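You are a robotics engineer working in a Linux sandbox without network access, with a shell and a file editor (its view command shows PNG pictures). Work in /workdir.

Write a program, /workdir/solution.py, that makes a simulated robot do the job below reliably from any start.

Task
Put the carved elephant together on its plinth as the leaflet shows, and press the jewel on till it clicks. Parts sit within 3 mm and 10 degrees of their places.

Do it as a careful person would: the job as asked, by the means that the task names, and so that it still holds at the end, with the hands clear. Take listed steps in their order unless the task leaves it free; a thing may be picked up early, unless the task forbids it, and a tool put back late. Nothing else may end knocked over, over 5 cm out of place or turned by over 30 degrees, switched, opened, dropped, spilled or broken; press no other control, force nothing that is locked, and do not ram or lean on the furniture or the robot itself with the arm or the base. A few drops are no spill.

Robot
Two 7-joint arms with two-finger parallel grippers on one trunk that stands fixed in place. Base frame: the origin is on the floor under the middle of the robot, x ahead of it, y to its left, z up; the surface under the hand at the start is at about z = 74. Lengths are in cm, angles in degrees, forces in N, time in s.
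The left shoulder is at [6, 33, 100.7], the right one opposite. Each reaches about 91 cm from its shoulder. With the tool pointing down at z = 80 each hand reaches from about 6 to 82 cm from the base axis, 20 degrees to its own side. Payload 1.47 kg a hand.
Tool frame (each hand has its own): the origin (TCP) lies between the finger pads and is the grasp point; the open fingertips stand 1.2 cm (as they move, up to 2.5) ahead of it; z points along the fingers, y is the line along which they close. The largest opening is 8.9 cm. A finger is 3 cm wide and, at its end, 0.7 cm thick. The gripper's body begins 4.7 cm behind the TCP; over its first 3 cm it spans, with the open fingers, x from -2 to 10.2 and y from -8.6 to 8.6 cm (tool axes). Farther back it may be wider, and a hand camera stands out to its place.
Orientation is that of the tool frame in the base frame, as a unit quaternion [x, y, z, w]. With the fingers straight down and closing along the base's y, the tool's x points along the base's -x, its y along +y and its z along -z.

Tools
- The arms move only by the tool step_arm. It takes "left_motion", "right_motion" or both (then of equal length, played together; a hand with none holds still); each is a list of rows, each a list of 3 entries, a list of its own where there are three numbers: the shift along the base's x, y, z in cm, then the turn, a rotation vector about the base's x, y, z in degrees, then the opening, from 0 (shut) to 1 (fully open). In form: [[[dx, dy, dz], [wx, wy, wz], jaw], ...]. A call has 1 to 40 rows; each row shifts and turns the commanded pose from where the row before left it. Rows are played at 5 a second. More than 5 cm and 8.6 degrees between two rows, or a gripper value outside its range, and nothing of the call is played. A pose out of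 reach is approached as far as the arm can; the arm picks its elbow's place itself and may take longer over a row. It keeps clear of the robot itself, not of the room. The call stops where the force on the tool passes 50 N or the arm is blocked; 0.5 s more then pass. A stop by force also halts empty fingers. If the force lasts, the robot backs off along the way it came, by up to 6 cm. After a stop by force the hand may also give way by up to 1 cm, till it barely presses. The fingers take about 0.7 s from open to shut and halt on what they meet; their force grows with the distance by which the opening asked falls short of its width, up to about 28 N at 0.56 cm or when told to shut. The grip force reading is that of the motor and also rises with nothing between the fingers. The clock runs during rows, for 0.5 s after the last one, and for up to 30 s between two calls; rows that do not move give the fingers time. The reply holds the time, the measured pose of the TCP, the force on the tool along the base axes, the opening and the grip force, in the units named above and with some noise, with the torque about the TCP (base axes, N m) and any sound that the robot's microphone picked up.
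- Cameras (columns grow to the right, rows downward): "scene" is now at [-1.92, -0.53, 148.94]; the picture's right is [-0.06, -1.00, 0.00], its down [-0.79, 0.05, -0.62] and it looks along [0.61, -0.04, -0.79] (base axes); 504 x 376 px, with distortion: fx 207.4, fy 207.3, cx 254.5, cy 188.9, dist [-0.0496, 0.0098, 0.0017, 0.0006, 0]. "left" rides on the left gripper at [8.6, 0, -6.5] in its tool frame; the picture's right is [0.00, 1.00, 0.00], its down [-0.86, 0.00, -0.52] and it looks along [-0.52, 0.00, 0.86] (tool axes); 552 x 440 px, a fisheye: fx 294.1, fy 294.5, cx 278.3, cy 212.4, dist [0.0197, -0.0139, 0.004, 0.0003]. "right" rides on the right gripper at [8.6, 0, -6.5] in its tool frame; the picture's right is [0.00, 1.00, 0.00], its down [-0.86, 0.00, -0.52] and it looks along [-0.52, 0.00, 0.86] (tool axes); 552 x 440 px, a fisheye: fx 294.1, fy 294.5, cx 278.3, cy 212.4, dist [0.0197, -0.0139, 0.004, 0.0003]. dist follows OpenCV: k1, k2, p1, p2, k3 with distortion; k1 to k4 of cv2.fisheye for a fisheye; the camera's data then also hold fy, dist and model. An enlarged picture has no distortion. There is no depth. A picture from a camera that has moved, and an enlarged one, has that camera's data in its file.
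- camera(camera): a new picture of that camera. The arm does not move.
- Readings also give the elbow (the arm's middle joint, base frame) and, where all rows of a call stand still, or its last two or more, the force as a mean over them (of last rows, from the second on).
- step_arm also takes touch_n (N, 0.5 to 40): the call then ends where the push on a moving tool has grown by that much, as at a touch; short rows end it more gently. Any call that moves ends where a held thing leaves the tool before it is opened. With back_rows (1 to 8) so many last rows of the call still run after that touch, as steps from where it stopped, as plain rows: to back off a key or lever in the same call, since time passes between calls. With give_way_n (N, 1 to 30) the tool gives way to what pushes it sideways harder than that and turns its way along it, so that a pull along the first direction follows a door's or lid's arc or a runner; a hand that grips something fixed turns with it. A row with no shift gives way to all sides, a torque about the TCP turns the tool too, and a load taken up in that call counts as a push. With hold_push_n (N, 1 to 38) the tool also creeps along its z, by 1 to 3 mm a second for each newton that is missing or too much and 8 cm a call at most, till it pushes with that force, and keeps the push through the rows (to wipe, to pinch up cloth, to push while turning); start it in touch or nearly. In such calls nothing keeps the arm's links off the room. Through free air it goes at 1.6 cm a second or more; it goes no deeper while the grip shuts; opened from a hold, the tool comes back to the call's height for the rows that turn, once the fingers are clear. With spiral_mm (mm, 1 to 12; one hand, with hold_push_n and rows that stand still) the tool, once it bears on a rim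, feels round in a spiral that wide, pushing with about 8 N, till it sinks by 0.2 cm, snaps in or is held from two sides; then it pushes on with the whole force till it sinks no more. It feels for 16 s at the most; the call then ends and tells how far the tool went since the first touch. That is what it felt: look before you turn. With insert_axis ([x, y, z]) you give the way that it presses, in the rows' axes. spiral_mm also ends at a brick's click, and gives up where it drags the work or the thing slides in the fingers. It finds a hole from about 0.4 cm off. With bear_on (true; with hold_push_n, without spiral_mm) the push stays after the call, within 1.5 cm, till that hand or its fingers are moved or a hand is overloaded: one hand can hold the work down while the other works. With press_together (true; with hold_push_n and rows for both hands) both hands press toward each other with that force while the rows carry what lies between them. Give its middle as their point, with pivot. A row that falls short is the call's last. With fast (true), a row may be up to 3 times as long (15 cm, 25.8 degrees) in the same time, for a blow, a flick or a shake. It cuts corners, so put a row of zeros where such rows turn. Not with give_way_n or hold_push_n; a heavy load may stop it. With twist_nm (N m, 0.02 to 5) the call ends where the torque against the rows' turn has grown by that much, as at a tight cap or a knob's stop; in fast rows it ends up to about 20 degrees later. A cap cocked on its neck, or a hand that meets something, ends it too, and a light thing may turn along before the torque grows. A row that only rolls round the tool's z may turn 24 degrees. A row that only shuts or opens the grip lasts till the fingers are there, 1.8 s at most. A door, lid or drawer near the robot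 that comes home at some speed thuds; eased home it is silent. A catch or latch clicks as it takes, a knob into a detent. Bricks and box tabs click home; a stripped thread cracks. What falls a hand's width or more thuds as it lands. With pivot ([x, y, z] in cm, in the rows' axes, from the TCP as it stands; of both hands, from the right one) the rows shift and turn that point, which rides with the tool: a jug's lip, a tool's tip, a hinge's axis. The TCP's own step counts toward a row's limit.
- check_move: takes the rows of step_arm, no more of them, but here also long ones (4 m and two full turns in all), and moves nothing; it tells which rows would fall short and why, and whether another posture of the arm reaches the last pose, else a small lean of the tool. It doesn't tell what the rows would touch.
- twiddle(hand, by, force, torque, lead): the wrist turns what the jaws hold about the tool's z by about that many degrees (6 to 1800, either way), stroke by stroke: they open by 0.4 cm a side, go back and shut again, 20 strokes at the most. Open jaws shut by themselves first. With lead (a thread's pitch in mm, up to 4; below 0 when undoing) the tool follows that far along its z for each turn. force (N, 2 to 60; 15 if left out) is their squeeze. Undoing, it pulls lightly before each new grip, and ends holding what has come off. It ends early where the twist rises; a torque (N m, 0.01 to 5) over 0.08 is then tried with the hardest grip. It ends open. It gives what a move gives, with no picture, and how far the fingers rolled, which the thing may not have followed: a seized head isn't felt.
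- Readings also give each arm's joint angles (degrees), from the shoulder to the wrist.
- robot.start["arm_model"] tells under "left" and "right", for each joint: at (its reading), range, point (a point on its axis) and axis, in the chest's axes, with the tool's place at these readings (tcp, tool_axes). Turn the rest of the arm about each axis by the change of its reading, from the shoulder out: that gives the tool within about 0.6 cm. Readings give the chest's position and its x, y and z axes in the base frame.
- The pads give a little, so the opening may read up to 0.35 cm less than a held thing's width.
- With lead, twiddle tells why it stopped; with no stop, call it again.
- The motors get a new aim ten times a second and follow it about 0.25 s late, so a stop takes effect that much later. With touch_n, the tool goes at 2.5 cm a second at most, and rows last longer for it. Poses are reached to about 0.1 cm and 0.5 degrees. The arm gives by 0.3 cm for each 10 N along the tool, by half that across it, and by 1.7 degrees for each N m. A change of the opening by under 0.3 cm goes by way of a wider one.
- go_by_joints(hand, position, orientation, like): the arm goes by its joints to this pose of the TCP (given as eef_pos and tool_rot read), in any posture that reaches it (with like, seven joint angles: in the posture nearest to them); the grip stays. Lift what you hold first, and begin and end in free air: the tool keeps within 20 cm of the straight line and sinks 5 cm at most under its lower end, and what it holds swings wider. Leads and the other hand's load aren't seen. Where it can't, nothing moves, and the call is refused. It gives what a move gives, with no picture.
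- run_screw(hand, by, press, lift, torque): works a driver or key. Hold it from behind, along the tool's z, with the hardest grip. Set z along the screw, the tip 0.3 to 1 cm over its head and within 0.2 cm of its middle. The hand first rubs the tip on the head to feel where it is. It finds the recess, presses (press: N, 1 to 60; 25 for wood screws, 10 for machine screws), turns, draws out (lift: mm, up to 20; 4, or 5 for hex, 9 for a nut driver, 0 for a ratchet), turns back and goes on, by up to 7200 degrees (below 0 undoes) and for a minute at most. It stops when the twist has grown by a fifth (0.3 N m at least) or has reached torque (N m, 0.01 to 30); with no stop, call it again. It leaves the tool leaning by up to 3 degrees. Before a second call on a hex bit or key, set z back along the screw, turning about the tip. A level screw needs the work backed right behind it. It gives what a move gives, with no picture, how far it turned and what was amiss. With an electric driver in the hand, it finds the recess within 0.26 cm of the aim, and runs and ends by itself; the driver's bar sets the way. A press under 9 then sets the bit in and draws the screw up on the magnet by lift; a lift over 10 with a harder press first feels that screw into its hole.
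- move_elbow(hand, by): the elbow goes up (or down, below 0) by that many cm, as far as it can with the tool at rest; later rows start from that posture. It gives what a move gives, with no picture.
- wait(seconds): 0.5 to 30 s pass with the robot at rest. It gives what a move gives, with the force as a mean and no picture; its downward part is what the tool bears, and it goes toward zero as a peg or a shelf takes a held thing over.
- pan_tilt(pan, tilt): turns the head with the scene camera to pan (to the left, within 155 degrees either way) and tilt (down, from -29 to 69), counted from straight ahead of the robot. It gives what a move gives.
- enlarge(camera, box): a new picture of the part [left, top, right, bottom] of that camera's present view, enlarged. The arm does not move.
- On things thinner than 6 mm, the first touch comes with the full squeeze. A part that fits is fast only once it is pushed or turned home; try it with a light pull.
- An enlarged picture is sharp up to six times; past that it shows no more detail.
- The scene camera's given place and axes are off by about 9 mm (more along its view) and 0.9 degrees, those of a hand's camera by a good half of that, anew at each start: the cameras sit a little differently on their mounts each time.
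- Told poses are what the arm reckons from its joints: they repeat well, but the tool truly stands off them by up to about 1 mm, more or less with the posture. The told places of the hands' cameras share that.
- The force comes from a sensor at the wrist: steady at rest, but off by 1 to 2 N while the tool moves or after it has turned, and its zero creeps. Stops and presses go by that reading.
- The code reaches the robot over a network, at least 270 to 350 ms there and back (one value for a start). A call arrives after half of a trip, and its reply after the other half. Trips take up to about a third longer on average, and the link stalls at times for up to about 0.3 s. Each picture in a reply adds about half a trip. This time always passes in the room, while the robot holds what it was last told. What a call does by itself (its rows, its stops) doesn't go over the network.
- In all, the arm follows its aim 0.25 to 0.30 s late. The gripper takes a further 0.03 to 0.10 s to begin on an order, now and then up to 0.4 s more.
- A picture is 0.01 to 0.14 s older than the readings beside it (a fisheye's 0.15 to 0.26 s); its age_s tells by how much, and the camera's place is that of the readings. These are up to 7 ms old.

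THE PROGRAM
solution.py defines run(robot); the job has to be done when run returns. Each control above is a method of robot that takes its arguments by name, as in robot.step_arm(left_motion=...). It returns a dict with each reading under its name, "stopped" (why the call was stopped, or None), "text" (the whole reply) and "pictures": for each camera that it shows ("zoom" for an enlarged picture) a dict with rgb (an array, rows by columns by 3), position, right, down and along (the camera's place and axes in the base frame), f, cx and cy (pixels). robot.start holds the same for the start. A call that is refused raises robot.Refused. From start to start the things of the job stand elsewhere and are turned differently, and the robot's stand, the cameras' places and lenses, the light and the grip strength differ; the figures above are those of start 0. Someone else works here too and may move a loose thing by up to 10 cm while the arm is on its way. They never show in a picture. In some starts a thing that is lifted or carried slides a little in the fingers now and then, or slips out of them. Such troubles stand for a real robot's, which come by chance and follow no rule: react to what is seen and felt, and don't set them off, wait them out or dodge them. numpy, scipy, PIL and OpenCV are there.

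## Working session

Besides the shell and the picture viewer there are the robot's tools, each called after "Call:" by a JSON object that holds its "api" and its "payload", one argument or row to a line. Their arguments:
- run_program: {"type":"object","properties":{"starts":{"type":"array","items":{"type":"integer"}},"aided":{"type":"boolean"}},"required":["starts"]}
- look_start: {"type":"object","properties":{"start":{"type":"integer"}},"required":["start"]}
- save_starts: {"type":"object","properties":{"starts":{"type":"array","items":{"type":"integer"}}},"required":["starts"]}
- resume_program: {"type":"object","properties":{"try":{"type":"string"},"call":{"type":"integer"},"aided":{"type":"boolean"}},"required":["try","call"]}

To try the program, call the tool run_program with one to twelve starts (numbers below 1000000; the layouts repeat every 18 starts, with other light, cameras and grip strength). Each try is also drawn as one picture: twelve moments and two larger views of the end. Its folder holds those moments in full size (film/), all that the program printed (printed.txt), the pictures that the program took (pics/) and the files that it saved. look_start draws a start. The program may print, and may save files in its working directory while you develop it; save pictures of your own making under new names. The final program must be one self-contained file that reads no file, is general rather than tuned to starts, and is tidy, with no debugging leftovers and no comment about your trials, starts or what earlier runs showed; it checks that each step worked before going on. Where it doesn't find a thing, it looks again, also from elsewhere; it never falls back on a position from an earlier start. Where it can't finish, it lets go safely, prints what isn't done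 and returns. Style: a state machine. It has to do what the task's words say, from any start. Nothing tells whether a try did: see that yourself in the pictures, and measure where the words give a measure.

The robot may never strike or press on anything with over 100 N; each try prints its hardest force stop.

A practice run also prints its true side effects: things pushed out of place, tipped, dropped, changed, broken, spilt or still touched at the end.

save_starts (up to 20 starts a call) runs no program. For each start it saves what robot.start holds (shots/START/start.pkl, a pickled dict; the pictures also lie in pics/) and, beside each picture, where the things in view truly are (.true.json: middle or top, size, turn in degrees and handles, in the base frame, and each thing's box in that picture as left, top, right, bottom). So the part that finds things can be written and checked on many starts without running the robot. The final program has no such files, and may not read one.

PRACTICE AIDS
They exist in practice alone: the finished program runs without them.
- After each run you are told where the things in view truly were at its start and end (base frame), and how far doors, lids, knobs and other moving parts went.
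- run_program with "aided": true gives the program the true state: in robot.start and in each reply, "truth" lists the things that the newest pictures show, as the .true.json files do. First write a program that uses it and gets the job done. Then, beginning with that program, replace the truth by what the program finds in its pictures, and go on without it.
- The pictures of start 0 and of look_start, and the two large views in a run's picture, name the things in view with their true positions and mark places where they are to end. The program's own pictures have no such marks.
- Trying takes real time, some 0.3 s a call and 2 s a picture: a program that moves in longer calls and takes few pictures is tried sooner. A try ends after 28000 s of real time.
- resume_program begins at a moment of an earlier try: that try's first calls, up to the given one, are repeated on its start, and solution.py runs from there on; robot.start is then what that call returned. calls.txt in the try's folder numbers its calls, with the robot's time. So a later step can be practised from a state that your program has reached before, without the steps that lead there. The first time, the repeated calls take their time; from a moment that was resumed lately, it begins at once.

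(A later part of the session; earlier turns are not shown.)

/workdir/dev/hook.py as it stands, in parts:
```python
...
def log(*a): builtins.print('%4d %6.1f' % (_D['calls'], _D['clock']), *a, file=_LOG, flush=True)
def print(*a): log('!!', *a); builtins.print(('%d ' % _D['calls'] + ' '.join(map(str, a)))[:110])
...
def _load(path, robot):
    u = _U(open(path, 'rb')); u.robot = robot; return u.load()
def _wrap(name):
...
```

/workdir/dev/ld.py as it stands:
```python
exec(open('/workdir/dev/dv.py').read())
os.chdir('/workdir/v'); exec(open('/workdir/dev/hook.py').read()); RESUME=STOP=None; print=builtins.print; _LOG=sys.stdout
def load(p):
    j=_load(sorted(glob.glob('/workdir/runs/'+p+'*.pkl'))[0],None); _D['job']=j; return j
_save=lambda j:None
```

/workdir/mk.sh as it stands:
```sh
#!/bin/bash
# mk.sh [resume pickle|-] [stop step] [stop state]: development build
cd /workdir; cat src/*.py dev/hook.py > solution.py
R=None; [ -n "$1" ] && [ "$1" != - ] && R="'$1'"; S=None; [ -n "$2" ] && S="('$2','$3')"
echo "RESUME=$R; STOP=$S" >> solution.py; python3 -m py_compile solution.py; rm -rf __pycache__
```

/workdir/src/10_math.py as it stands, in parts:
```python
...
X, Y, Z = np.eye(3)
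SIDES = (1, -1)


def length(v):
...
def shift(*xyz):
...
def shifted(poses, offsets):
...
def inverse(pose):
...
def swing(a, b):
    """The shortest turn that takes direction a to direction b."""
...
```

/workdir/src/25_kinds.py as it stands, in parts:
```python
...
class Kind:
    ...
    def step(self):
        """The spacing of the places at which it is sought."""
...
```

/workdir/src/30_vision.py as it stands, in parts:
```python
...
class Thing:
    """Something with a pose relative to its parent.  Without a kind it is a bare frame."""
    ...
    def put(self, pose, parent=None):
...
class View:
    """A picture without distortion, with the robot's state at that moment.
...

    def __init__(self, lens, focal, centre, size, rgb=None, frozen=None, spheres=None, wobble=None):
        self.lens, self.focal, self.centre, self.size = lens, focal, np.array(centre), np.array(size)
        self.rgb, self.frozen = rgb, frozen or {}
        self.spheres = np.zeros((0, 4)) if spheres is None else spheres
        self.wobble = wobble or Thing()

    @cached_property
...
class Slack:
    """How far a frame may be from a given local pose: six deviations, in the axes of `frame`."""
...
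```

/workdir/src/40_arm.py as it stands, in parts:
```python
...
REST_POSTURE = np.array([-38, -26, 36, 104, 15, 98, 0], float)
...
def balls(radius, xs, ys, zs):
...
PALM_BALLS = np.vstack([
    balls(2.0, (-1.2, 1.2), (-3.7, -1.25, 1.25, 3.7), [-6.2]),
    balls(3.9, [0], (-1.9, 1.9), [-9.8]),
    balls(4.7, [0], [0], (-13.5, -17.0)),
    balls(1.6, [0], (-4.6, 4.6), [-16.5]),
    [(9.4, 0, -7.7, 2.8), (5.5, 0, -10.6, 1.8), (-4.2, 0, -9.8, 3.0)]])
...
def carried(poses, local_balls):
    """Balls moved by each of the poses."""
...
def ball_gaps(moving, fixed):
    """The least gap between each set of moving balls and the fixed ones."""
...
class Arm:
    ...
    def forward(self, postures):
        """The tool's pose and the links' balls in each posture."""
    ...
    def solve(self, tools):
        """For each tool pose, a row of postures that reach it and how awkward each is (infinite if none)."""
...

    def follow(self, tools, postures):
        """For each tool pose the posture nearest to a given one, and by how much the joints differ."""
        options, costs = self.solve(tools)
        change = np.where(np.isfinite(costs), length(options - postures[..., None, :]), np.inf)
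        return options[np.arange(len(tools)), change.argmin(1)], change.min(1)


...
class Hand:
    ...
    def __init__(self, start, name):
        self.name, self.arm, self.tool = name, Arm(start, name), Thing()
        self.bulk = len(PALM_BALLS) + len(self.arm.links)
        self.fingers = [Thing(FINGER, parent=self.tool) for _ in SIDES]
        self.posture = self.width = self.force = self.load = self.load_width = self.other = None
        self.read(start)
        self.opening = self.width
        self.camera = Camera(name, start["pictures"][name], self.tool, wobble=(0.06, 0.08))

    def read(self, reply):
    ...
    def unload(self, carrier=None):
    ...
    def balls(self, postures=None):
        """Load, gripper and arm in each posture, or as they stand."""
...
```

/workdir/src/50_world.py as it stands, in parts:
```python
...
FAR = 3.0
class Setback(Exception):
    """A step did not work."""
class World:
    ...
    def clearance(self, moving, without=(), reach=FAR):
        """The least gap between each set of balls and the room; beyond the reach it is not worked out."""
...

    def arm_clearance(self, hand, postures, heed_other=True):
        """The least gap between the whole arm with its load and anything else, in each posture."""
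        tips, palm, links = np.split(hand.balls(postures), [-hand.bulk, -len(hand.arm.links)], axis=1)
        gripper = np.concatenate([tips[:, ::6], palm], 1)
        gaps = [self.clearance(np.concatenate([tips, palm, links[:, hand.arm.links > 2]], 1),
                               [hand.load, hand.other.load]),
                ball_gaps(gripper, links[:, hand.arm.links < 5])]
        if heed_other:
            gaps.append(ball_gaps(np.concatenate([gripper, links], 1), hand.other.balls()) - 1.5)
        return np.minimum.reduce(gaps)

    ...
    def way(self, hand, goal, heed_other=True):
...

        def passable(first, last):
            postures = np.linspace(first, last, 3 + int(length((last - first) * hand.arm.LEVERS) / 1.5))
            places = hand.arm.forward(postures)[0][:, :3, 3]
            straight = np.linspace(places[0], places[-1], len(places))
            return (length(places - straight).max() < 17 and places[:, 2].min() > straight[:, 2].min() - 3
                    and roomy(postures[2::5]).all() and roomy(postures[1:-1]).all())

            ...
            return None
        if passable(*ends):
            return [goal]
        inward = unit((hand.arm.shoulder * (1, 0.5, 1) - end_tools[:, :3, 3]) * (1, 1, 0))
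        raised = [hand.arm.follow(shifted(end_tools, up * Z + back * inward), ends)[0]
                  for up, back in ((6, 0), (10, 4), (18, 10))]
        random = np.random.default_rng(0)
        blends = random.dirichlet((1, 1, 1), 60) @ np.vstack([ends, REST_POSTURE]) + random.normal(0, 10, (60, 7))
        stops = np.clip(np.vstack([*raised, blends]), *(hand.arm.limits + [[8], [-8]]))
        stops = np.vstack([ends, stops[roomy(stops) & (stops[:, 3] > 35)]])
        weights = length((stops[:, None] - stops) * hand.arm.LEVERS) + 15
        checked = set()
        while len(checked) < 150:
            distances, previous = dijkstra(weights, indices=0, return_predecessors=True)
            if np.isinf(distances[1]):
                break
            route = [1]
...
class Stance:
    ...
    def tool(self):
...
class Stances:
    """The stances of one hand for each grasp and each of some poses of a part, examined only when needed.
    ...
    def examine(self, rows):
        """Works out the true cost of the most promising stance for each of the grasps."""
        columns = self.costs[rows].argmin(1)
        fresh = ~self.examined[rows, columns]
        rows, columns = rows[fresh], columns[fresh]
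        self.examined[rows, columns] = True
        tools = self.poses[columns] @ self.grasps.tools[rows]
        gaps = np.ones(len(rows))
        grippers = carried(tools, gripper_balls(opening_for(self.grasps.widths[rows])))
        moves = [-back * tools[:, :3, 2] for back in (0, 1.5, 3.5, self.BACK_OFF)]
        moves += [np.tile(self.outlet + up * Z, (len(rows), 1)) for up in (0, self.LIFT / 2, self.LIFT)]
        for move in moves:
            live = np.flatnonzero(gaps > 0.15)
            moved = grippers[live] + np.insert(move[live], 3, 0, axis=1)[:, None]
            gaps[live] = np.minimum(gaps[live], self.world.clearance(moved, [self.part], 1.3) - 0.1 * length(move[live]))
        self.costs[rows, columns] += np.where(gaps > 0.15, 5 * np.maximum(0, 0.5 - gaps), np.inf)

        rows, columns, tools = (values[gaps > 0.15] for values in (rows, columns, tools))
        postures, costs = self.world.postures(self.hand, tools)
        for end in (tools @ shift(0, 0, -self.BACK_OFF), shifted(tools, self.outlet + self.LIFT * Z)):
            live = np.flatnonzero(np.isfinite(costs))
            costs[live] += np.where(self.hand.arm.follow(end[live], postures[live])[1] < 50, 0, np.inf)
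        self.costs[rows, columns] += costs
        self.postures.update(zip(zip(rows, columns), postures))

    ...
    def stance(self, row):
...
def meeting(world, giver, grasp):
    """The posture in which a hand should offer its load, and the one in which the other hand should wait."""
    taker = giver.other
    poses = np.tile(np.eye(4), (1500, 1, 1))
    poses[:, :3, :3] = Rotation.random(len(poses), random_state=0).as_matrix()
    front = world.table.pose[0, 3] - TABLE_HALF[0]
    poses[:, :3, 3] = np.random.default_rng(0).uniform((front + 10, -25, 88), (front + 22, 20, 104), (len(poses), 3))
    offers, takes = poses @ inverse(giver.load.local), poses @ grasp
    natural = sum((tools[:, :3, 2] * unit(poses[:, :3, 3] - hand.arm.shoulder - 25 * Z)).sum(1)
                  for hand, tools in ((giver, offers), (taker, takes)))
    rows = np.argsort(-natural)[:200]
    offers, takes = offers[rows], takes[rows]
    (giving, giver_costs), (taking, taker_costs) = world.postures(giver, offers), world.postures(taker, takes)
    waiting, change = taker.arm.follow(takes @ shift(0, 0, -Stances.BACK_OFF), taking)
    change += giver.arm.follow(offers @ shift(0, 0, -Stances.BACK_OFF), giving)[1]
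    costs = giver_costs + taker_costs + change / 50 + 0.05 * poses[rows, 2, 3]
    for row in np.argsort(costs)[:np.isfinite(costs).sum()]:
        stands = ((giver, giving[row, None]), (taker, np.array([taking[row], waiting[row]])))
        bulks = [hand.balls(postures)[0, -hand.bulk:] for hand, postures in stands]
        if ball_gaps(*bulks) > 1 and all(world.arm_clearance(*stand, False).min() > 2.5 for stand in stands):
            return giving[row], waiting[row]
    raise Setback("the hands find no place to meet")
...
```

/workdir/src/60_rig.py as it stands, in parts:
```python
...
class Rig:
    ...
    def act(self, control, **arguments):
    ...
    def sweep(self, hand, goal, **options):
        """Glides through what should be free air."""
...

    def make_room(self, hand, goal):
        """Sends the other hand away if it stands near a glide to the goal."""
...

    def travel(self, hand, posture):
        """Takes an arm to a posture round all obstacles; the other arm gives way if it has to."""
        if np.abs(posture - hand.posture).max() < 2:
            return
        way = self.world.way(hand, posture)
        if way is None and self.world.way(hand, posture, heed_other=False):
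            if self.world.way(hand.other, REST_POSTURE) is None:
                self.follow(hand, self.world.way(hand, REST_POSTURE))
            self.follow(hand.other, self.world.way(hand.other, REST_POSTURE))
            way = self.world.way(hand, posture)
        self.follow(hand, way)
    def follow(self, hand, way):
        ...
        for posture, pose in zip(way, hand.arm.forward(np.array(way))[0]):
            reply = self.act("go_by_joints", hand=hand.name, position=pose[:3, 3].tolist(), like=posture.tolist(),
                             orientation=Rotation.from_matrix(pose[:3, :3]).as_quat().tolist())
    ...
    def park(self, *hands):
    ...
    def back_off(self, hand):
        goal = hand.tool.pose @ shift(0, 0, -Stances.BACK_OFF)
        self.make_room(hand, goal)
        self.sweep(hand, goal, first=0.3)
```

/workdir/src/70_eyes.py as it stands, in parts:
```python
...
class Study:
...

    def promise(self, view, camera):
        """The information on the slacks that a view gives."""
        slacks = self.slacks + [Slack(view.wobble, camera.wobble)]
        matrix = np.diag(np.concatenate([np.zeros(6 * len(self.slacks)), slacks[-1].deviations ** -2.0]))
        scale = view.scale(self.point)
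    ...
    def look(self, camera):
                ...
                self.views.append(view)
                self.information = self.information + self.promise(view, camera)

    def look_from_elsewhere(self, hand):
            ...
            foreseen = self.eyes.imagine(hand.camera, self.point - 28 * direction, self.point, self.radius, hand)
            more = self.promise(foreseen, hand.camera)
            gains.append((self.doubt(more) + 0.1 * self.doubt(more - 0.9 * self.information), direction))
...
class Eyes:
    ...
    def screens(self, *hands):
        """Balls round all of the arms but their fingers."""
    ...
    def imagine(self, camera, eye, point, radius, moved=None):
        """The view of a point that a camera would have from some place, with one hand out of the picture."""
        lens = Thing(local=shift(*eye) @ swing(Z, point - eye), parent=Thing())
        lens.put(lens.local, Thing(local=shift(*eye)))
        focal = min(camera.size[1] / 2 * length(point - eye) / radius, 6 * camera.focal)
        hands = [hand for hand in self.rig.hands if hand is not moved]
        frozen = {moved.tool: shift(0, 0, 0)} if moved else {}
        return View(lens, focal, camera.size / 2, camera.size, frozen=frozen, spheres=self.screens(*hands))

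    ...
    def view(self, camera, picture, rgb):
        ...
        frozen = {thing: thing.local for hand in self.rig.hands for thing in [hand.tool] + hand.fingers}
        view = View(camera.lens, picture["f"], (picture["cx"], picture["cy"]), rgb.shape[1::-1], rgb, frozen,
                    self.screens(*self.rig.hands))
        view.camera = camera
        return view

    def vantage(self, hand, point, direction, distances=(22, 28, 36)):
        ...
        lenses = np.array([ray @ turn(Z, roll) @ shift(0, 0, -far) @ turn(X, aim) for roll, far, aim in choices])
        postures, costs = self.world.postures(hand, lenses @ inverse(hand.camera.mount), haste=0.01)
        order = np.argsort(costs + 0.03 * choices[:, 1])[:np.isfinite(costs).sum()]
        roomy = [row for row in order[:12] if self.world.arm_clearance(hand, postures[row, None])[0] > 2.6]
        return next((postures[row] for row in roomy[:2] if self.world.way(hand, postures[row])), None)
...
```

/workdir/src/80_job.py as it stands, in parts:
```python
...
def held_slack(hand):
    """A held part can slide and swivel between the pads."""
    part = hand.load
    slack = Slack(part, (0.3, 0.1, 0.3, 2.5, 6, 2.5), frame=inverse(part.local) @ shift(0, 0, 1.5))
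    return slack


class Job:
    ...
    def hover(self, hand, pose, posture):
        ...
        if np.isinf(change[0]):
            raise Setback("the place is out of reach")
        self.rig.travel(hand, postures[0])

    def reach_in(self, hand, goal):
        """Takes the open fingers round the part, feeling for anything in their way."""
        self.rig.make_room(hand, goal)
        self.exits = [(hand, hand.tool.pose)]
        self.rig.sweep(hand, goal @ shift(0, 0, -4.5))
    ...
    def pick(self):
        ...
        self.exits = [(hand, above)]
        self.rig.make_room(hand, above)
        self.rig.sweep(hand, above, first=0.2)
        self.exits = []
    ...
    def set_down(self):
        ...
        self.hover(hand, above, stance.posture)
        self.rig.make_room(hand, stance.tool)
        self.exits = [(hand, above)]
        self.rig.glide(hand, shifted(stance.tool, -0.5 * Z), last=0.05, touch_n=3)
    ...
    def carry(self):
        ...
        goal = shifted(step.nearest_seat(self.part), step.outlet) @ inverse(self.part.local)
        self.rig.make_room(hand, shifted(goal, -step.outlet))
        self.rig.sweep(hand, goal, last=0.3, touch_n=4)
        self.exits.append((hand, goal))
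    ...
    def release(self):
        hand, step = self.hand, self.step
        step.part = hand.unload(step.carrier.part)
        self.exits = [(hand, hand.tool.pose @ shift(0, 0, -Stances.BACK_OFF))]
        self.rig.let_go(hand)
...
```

```bash
cd /workdir; cat > dev/ed.py <<'E'
def ed(path, *pairs):
    p='/workdir/'+path; s=open(p).read()
    for a,b in zip(pairs[::2],pairs[1::2]):
        assert s.count(a)==1,(path,s.count(a),a[:80]); s=s.replace(a,b)
    open(p,'w').write(s)
def between(path,a,b,new):
    p='/workdir/'+path; s=open(p).read(); assert s.count(a)==1,(s.count(a),a); i=s.index(a); j=s.index(b,i+len(a)) if b else len(s)
    open(p,'w').write(s[:i]+new+s[j:])
E
cat > /tmp/e.py <<'E'
exec(open('/workdir/dev/ed.py').read())
between('src/50_world.py','    def arm_clearance(','        def passable(first, last):','''    def arm_clearance(self, hand, postures, others, links_only=False):
        """The least gap, in each posture, between an arm with its load and itself, the room or the other balls."""
        tips, palm, links = np.split(hand.balls(postures), [-hand.bulk, -len(hand.arm.links)], axis=1)
        gripper = palm if links_only else np.concatenate([tips[:, ::6], palm], 1)
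        exposed = [links[:, hand.arm.links > 2]] + ([] if links_only else [tips, palm])
        return np.minimum.reduce([self.clearance(np.concatenate(exposed, 1), [hand.load, hand.other.load]),
                                  ball_gaps(gripper, links[:, hand.arm.links < 5]),
                                  ball_gaps(np.concatenate([gripper, links], 1), others) - 1.5])

    def postures(self, hand, tools, others, haste=0.0):
        """For each tool pose the best posture in which the links are clear, and its cost."""
        options, costs = hand.arm.solve(tools)
        costs = costs + haste * np.abs(options - hand.posture).max(-1)
        postures, result = np.zeros((len(tools), 7)), np.full(len(tools), np.inf)
        order = np.argsort(costs, 1)
        for rank in (0, 1, 2, 3, 4, 6, 8, 11, 15):
            rows = np.flatnonzero(np.isinf(result) & np.isfinite(costs[np.arange(len(tools)), order[:, rank]]))
            tried = postures[rows] = options[rows, order[rows, rank]]
            gaps = self.arm_clearance(hand, tried, others, links_only=True)
            result[rows] = np.where(gaps > 1.2, costs[rows, order[rows, rank]] + 0.3 * (FAR - gaps), np.inf)
        return postures, result

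    def way(self, hand, goal, margin=2.5):
        """Postures that lead to the goal through free air, or None.  Near its ends the margin may be less."""
        ends, others = np.array([hand.posture, goal]), hand.other.balls()
        end_tools, end_gaps = hand.arm.forward(ends)[0], self.arm_clearance(hand, ends, others)

        def roomy(postures):
            places = hand.arm.forward(postures)[0][:, :3, 3]
            needed = np.minimum(end_gaps, 1.5) - 0.2 + 0.06 * margin * length(places[:, None] - end_tools[:, :3, 3])
            return self.arm_clearance(hand, postures, others) >= np.minimum(needed.min(1), margin)

''')
ed('src/50_world.py',
"np.vstack([*raised, blends])","np.vstack([*raised, *hand.trail[-8:], blends])",
'''        postures, costs = self.world.postures(self.hand, tools)
''','''        parked = self.hand.other.balls(REST_POSTURE[None])[0]
        postures, costs = self.world.postures(self.hand, tools, parked)
''',
'''            costs[live] += np.where(self.hand.arm.follow(end[live], postures[live])[1] < 50, 0, np.inf)
''','''            ends, changes = self.hand.arm.follow(end[live], postures[live])
            free = self.world.arm_clearance(self.hand, ends, parked, links_only=True) > 1
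            costs[live] += np.where(free & (changes < 50), 0, np.inf)
''',
'''    (giving, giver_costs), (taking, taker_costs) = world.postures(giver, offers), world.postures(taker, takes)
''','''    giving, giver_costs = world.postures(giver, offers, NO_BALLS)
    taking, taker_costs = world.postures(taker, takes, NO_BALLS)
''',
"world.arm_clearance(*stand, False)","world.arm_clearance(*stand, NO_BALLS)")
ed('src/10_math.py',"SIDES = (1, -1)\n","SIDES = (1, -1)\nNO_BALLS = np.zeros((0, 4))\n")
ed('src/30_vision.py',
'''rgb=None, frozen=None, spheres=None, wobble=None):''','''rgb=None, frozen=None, spheres=NO_BALLS, camera=None):''',
'''        self.rgb, self.frozen = rgb, frozen or {}
        self.spheres = np.zeros((0, 4)) if spheres is None else spheres
        self.wobble = wobble or Thing()
''','''        self.rgb, self.frozen, self.spheres, self.camera = rgb, frozen or {}, spheres, camera
        self.wobble = Thing()
''')
ed('src/40_arm.py',"        self.opening = self.width\n","        self.opening, self.trail = self.width, []\n")
between('src/60_rig.py','    def make_room(','    def follow(','''    def travel(self, hand, posture):
        """Takes an arm to a posture round all obstacles; the other arm gives way if it has to."""
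        if np.abs(posture - hand.posture).max() > 4:
            way = self.world.way(hand, posture) or self.world.way(hand, posture, margin=0.8)
            if way is None and np.abs(REST_POSTURE - hand.other.posture).max() > 4:
                self.follow(hand.other, self.world.way(hand.other, REST_POSTURE, margin=0.8))
                way = self.world.way(hand, posture, margin=0.8)
            self.follow(hand, way)

''')
ed('src/60_rig.py','''        goal = hand.tool.pose @ shift(0, 0, -Stances.BACK_OFF)
        self.make_room(hand, goal)
        self.sweep(hand, goal, first=0.3)
''','''        self.sweep(hand, hand.tool.pose @ shift(0, 0, -Stances.BACK_OFF), first=0.3)
''','''            reply = self.act("go_by_joints"''','''            hand.trail.append(hand.posture)
            reply = self.act("go_by_joints"''')
ed('src/70_eyes.py',
'''        lens = Thing(local=shift(*eye) @ swing(Z, point - eye), parent=Thing())
        lens.put(lens.local, Thing(local=shift(*eye)))
''','''        lens = Thing(local=swing(Z, point - eye), parent=Thing(local=shift(*eye)))
''',
'''        return View(lens, focal, camera.size / 2, camera.size, frozen=frozen, spheres=self.screens(*hands))''',
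'''        return View(lens, focal, camera.size / 2, camera.size, None, frozen, self.screens(*hands), camera)''',
'''        view = View(camera.lens, picture["f"], (picture["cx"], picture["cy"]), rgb.shape[1::-1], rgb, frozen,
                    self.screens(*self.rig.hands))
        view.camera = camera
        return view
''','''        return View(camera.lens, picture["f"], (picture["cx"], picture["cy"]), rgb.shape[1::-1], rgb, frozen,
                    self.screens(*self.rig.hands), camera)
''',
'''        postures, costs = self.world.postures(hand, lenses @ inverse(hand.camera.mount), haste=0.01)
''','''        others = hand.other.balls()
        postures, costs = self.world.postures(hand, lenses @ inverse(hand.camera.mount), others, haste=0.01)
''',"postures[row, None])[0] > 2.6","postures[row, None], others)[0] > 2.6",
"    def promise(self, view, camera):","    def promise(self, view):",
"[Slack(view.wobble, camera.wobble)]\n        matrix","[Slack(view.wobble, view.camera.wobble)]\n        matrix",
"self.promise(view, camera)","self.promise(view)","self.promise(foreseen, hand.camera)","self.promise(foreseen)")
ed('src/80_job.py',
'''            raise Setback("the place is out of reach")
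''','''            raise Setback("the place is out of reach")
        self.rig.park(hand.other)
''',
"        self.rig.make_room(hand, goal)\n","",
"        self.rig.make_room(hand, above)\n","",
"        self.rig.make_room(hand, stance.tool)\n","",
"        self.rig.make_room(hand, shifted(goal, -step.outlet))\n","",
'''        step.part = hand.unload(step.carrier.part)
''','''        self.rig.park(hand.other)
        step.part = hand.unload(step.carrier.part)
''',
'''    part = hand.load
    slack = Slack(part, (0.3, 0.1, 0.3, 2.5, 6, 2.5), frame=inverse(part.local) @ shift(0, 0, 1.5))
    return slack
''','''    return Slack(hand.load, (0.3, 0.1, 0.3, 2.5, 6, 2.5), frame=inverse(hand.load.local) @ shift(0, 0, 1.5))
''')
E
python3 /tmp/e.py; export OMP_NUM_THREADS=1 OPENBLAS_NUM_THREADS=1; python3 - <<'E'
exec(open('/workdir/dev/ed.py').read())
ed('dev/hook.py',"u.robot = robot; return u.load()","u.robot = robot; job = u.load()\n    for h in job.rig.hands: h.__dict__.setdefault('trail', [])\n    return job")
E
python3 dev/dry.py 013_start8/s0050_CHOOSE; ./mk.sh
```

```text
013_start8/s0050_CHOOSE sim 731 calls 523 pics 179 cpu 99 HO ['tail'] SD ['left tusk', 'right tusk'] []
```

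```bash
cd /workdir; ./mk.sh runs/013_start8/s0177_CHOOSE.pkl; cat > lg.sh <<'E'
#!/bin/bash
# lg.sh RUN [from] [to]: compact log (fits, stances, setbacks, guarded moves)
awk -v a=${2:-0} -v b=${3:-99999} '$1>=a && $1<=b' /workdir/runs/$1/log.txt | grep -E "fit|stance|!!|stock|force on|blocked|heard|click|thud|Error|File|END|REFUSED" | sed -E 's/ +/ /g; s/\[ /[/g; s/ \]/]/g; s/^ ([0-9]+) [0-9.]+/\1/; s/'"'"'//g; s/, /,/g; s/ q \[[^]]*\] rows/ rows/; s/the force on the tool changed.*asked/TOUCH/; s/\b0\.([0-9])/.\1/g' | cut -c1-${W:-200}
E
chmod +x lg.sh
```

```text
(no output)
```

Call:
{"api": "resume_program", "payload": {
  "try": "013_start8",
  "call": 177,
  "aided": true
}}

```text
start 8: the program ran to its end; ended at 621 s after 126 calls; force stops 0; side effects: elephant tusk is still touched; picture: runs/014_start8/film.png
truly, at the start (base frame, cm): oval plinth middle [51.1, 0.3, 74.9], turned -71.0 degrees; elephant leg middle [40.7, 18.1, 77.2], turned 21.0 degrees; elephant leg middle [31.0, -2.2, 77.2], turned -161.0 degrees; elephant leg middle [67.8, 29.1, 77.2], turned -9.0 degrees; elephant leg middle [39.9, -6.9, 77.2], turned -28.0 degrees; elephant body middle [36.2, 30.8, 77.9], turned 160.0 degrees; elephant head middle [62.0, -21.5, 77.0], turned -92.0 degrees; elephant ear middle [40.4, -16.2, 78.1], turned 86.0 degrees; elephant ear middle [39.9, -22.8, 78.1], turned 86.0 degrees; elephant tail middle [30.4, -37.2, 74.5], turned -66.0 degrees; wooden tusk middle [50.2, -40.3, 75.7], turned -101.0 degrees; wooden tusk middle [55.1, -41.2, 75.7], turned -101.0 degrees; saddle middle [36.7, 4.8, 76.2], turned -124.0 degrees; lotus cup middle [62.8, 0.4, 75.5], turned -166.0 degrees; flame jewel middle [53.9, -13.4, 75.7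], turned -25.0 degrees; ear holder middle [39.9, -22.8, 76.6], turned -94.0 degrees
truly, at the end (base frame, cm): oval plinth middle [51.1, 0.3, 74.9], turned -71.0 degrees; elephant leg middle [51.5, 3.7, 78.0], turned 85.0 degrees; elephant leg middle [53.5, -2.0, 78.0], turned -127.0 degrees; elephant leg middle [48.7, 2.7, 78.0], turned 10.0 degrees; elephant leg middle [50.6, -3.0, 78.0], turned 81.0 degrees; elephant body middle [50.5, 2.1, 84.3], turned 109.0 degrees; elephant head middle [47.9, 9.8, 85.6], turned 109.0 degrees; elephant ear middle [40.4, -16.2, 78.1], turned 86.0 degrees; elephant ear middle [39.9, -22.8, 78.1], turned 86.0 degrees; elephant tail middle [30.4, -37.2, 74.5], turned -66.0 degrees; wooden tusk middle [45.0, -11.6, 84.4], turned 170.0 degrees; wooden tusk middle [55.1, -41.2, 75.7], turned -101.0 degrees; saddle middle [51.1, 0.3, 85.1], turned 109.0 degrees; lotus cup middle [62.8, 0.4, 75.5], turned -166.0 degrees; flame jewel middle [53.9, -13.4, 75.7], turned -25.0 degrees; ear holder middle [39.9, -22.8, 76.6], turned -94.0 degrees
299 left tusk: the robot refused: it found no way there; nothing moved
300 left tusk: the robot refused: it found no way there; nothing moved
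300 left tusk: the robot refused: it found no way there; nothing moved
300 Not done: left tusk, right tusk, left ear, right ear, tail, cup, jewel
```

```bash
cd /workdir; ./lg.sh 014_start8 195 | grep -v "fit.*moved.*sup \[[^]]*\] true" ; grep -B7 -m1 REFUSED runs/014_start8/log.txt | cut -c1-170
```

```text
197 fit body [l,s] moved [-.04 .06 -.02 .28 -.02 .2] doubt .104 sup [.84 .96] ref [.76 .86] err [.04 6.81 .74] true-est [-.01 0. .12] yaw 109.0/109 tilt 0
203 fit body [s,l,r] moved [-.02 .02 0. .02 .08 .13] doubt .044 sup [.81 .9] ref [.81 .75] err [.12 1.73 .41] true-est [.06 -0. .08] yaw 109.0/109 tilt 1
205 step l [51.07 .06 83.57] F [.0,-.1,-1.7] w 5.77 rows 21 {touch_n: 4} stopped in row 21 (left hand): TOUCH; the commanded pose now lies on the rows line,as far along as t
208 fit body [s,l,r] moved [-.01 -.02 -.01 -.12 .11 -.44] doubt .046 sup [.81 .94] ref [.83 .71] err [.08 -.04 .57] true-est [-.05 -.04 .14] yaw 109.0/108 tilt 1
214 stance left cost 1.4 tilt 15 tip [-.13 0. -2.58] dir [-.26 0. -.97] q [48. 15. 0. 136. -26. 35. 126.]
224 stance left cost .4 tilt 15 tip [.12 -.01 -2.46] dir [.26 0. -.97] q [28. 17. 7. 120. 12. 32. -48.]
229 fit saddle [l,s] moved [.01 -.03 -.03 .1 .07 -.09] doubt .099 sup [.9 1.] ref [.82 .84] err [.18 8.17 1.6] true-est [-.1 -.05 .17] yaw 108.0/-72 tilt 1
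238 fit saddle [s,l,r,r] moved [.02 -0. .03 .04 .04 -.09] doubt .045 sup [.87 1.] ref [.81 .77] err [.08 3.2 .53] true-est [-.01 .03 .14] yaw 109.0/-71 tilt 0
240 step l [50.99 .65 85.27] F [.2,.2,.7] w 6.75 rows 35 {touch_n: 4} stopped in row 35 (left hand): TOUCH; the commanded pose now lies on the rows line,as far along as t
243 fit saddle [s,l,r] moved [.01 0. .01 .08 -.13 -.2] doubt .051 sup [.91 .92] ref [.84 .76] err [.07 .03 .39] true-est [-.05 .02 .13] yaw 109.0/-71 tilt 0
252 stance right cost .4 tilt 0 tip [0. 0. .9] dir [0. 0. -1.] q [10. 35. 4. 102. -3. 43. 108.]
261 stance right cost .4 tilt 0 tip [.01 .04 .97] dir [-0. 0. -1.] q [34. 30. 12. 95. -7. 56. -60.]
266 fit head [r,s] moved [.03 .02 .05 .08 .18 .03] doubt .115 sup [.87 1.] ref [.83 .84] err [.12 7.57 .38] true-est [.07 -.09 .15] yaw 109.0/109 tilt 0
274 fit head [s,l,r,l] moved [-.01 -0. -.01 -.01 .01 -.01] doubt .048 sup [.89 1.] ref [.79 .69] err [.07 2.46 .23] true-est [.04 0. .15] yaw 109.0/109 tilt 0
279 fit head [s,l,r] moved [-.01 0. -0. .04 .16 .11] doubt .078 sup [.86 1.] ref [.86 .52] err [.01 .02 .6] true-est [-.01 -.04 .09] yaw 109.0/109 tilt 0
289 stance right cost 2.9 tilt 46 tip [-.42 0. 2.13] dir [.71 0. .71] q [17. 28. -7. 119. -45. 62. 144.]
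298 stance right cost 2.9 tilt 46 tip [-.42 0. 2.13] dir [.71 0. .71] q [17. 28. -7. 119. -45. 62. 144.]
299 REFUSED go_by_joints it found no way there; nothing moved
299 !! left tusk: the robot refused: it found no way there; nothing moved
299 stance right cost 2.9 tilt 46 tip [-.42 0. 2.13] dir [.71 0. .71] q [17. 28. -7. 119. -45. 62. 144.]
300 REFUSED go_by_joints it found no way there; nothing moved
300 !! left tusk: the robot refused: it found no way there; nothing moved
300 stance right cost 2.9 tilt 46 tip [-.42 0. 2.13] dir [.71 0. .71] q [17. 28. -7. 119. -45. 62. 144.]
300 REFUSED go_by_joints it found no way there; nothing moved
300 !! left tusk: the robot refused: it found no way there; nothing moved
300 !! Not done: left tusk,right tusk,left ear,right ear,tail,cup,jewel
300 END real 501 cpu 35
 296  605.6     step r [ 50.39 -39.18  77.75] F [0.0, 0.1, -0.1] w 1.75 q [ 10  28   0 119 -48  64 146] rows 15 {'touch_n': 3.5} 
 297  607.3     step r [ 50.39 -39.16  77.76] F [-0.1, 0.1, 0.1] w 0.8 q [ 11  28   0 119 -48  64 146] rows 2  
 298  610.2     step r [ 50.34 -39.11  84.78] F [-0.1, 0.1, -0.3] w 0.8 q [ 11  19   0 120 -46  70 140] rows 10  
 298  610.2 ROUTE left tusk (real 487 cpu 31)
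 298  610.2   stance right cost 2.9 tilt 46 tip [-0.42  0.    2.13] dir [0.71 0.   0.71] q [ 17.  28.  -7. 119. -45.  62. 144.]
 298  610.2 SET_DOWN left tusk (real 487 cpu 32)
 299  615.7     go_b r [ 49.42 -21.9   81.43] F [1.0, 1.3, 4.3] w 0.8 q [ 14  17   2 120  -4  55  50] dq 1 
 299  615.7 REFUSED go_by_joints it found no way there; nothing moved
```

```bash
cd /workdir; export OMP_NUM_THREADS=1 OPENBLAS_NUM_THREADS=1; tail -7 runs/014_start8/calls.txt | cut -c1-400; cat > /tmp/a.py <<'E'
exec(open('/workdir/dev/ld.py').read())
j=load('014_start8/s0299_SET_DOWN'); w=j.world; L,R=j.rig.hands
def fol(hand,way):
    print(hand.name,hand.posture,way); P=np.linspace(hand.posture,way[0],12); pl=hand.arm.forward(P)[0][:,:3,3]; print(pl.T); print(w.arm_clearance(hand,P,hand.other.balls())); raise SystemExit
j.rig.follow=fol
print(R.arm.limits)
j.set_down()
E
python3 /tmp/a.py
```

```text
294 599.9 s enlarge
295 601.7 s step_arm
296 605.6 s step_arm
297 607.3 s step_arm
298 610.2 s step_arm
299 615.7 s go_by_joints
300 618.9 s go_by_joints
[[-175. -116. -175.   -3. -175.  -95. -175.]
 [ 175.  118.  175.  181.  175.  178.  175.]]
   0    0.0 SET_DOWN left tusk (real 0 cpu 0)
right [ 14.   17.2   1.7 120.3  -4.4  54.6  49.7] [array([ 24.03,   6.06,   1.39, 127.32,   8.32,  49.12,  27.71]), array([ 38.12,   7.29,  18.08, 168.28,  30.23, -42.11,  -6.  ])]
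[[ 49.44  49.21  48.96  48.69  48.4   48.1   47.77  47.43  47.07  46.7   46.31  45.9 ]
 [-21.96 -20.97 -20.   -19.04 -18.09 -17.15 -16.23 -15.32 -14.43 -13.55 -12.68 -11.83]
 [ 81.4   81.85  82.31  82.77  83.23  83.69  84.15  84.62  85.08  85.55  86.02  86.49]]
[3. 3. 3. 3. 3. 3. 3. 3. 3. 3. 3. 3.]
```

```bash
cd /workdir; export OMP_NUM_THREADS=1 OPENBLAS_NUM_THREADS=1; cat > /tmp/a.py <<'E'
exec(open('/workdir/dev/ld.py').read())
j=load('014_start8/s0299_SET_DOWN'); w=j.world; L,R=j.rig.hands
Q=np.array([[ 38.12,   7.29,  18.08, 168.28,  30.23, -42.11,  -6.  ],[28,2,34,164,44,-41,124],[27,-46,-9,161,-22,66,-2],[36,-6,-5,155,-37,2,-152],[25,-36,1,157,26,29,-66]])
T,B=R.arm.forward(Q); k=R.arm.links
for q,t,b in zip(Q,T,B): print(q,t[:3,3],t[:3,2],'wrist',b[k==6][0],[round(float(ball_gaps(b[k==i],b[k==m])),1) for i in (5,6) for m in (0,2,3)], 'palm-5',ball_gaps(carried(t,PALM_BALLS),b[k==5]))
E
python3 /tmp/a.py; grep -h "go_b" runs/01[1-4]*/log.txt | awk '{for(i=1;i<=NF;i++) if($i=="dq" && $(i+1)>4) print}' | sed -E 's/ +/ /g' | cut -c1-120
```

```text
[ 38.12   7.29  18.08 168.28  30.23 -42.11  -6.  ] [36.79 -6.09 83.65] [ 0.61  0.36 -0.7 ] wrist [ 16.19 -15.97  95.73   4.8 ] [6.8, 6.0, 10.5, 9.3, 8.4, 18.0] palm-5 2.732265
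[ 28.   2.  34. 164.  44. -41. 124.] [38.38 -4.09 88.94] [ 0.69  0.36 -0.62] wrist [ 16.02 -12.57  98.74   4.8 ] [8.9, 5.0, 11.0, 12.8, 8.8, 18.5] palm-5 2.7313724
[ 27. -46.  -9. 161. -22.  66.  -2.] [ 31.3  -30.36  92.91] [ 0.09 -0.22 -0.97] wrist [ 22.05 -27.92 116.92   4.8 ] [20.3, 9.3, 12.2, 18.7, 12.6, 22.3] palm-5 2.7319398
[  36.   -6.   -5.  155.  -37.    2. -152.] [41.44 -6.81 86.42] [ 0.43  0.24 -0.87] wrist [ 27.82 -19.   104.69   4.8 ] [20.7, 11.2, 12.7, 17.8, 15.5, 23.1] palm-5 2.7375388
[ 25. -36.   1. 157.  26.  29. -66.] [ 40.61 -13.71  99.34] [ 0.38  0.41 -0.83] wrist [ 24.08 -23.09 116.84   4.8 ] [18.8, 9.7, 12.3, 21.0, 15.4, 23.3] palm-5 2.7369714
 26 56.5 go_b l [41.23 6.89 86.37] F [0.7, -0.8, -0.2] w 8.89 q [ 36 -6 -5 155 -37 2 -152] dq 7 
 44 106.6 go_b r [38.36 -3.71 88.86] F [1.9, 1.6, 3.9] w 8.89 q [ 28 2 34 164 44 -41 124] dq 16 
 135 283.3 go_b r [ 50.32 -33.23 89.93] F [0.1, -0.9, -2.1] w 3.29 q [ 7 -9 3 162 30 -17 -66] dq 7 
 185 390.0 go_b r [ 41.2 -26.17 100.74] F [-0.6, 0.1, 0.5] w 3.29 q [ 16 -3 2 113 -10 94 0] dq 15 
 217 446.5 go_b l [38.95 -1.62 88.45] F [0.4, 0.4, 0.3] w 7.73 q [ 62 8 -12 122 -13 52 101] dq 5 
 218 448.0 go_b l [35.43 3.17 82.89] F [0.3, 0.3, -0.2] w 7.73 q [ 64 6 -12 134 -18 45 120] dq 6 
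```

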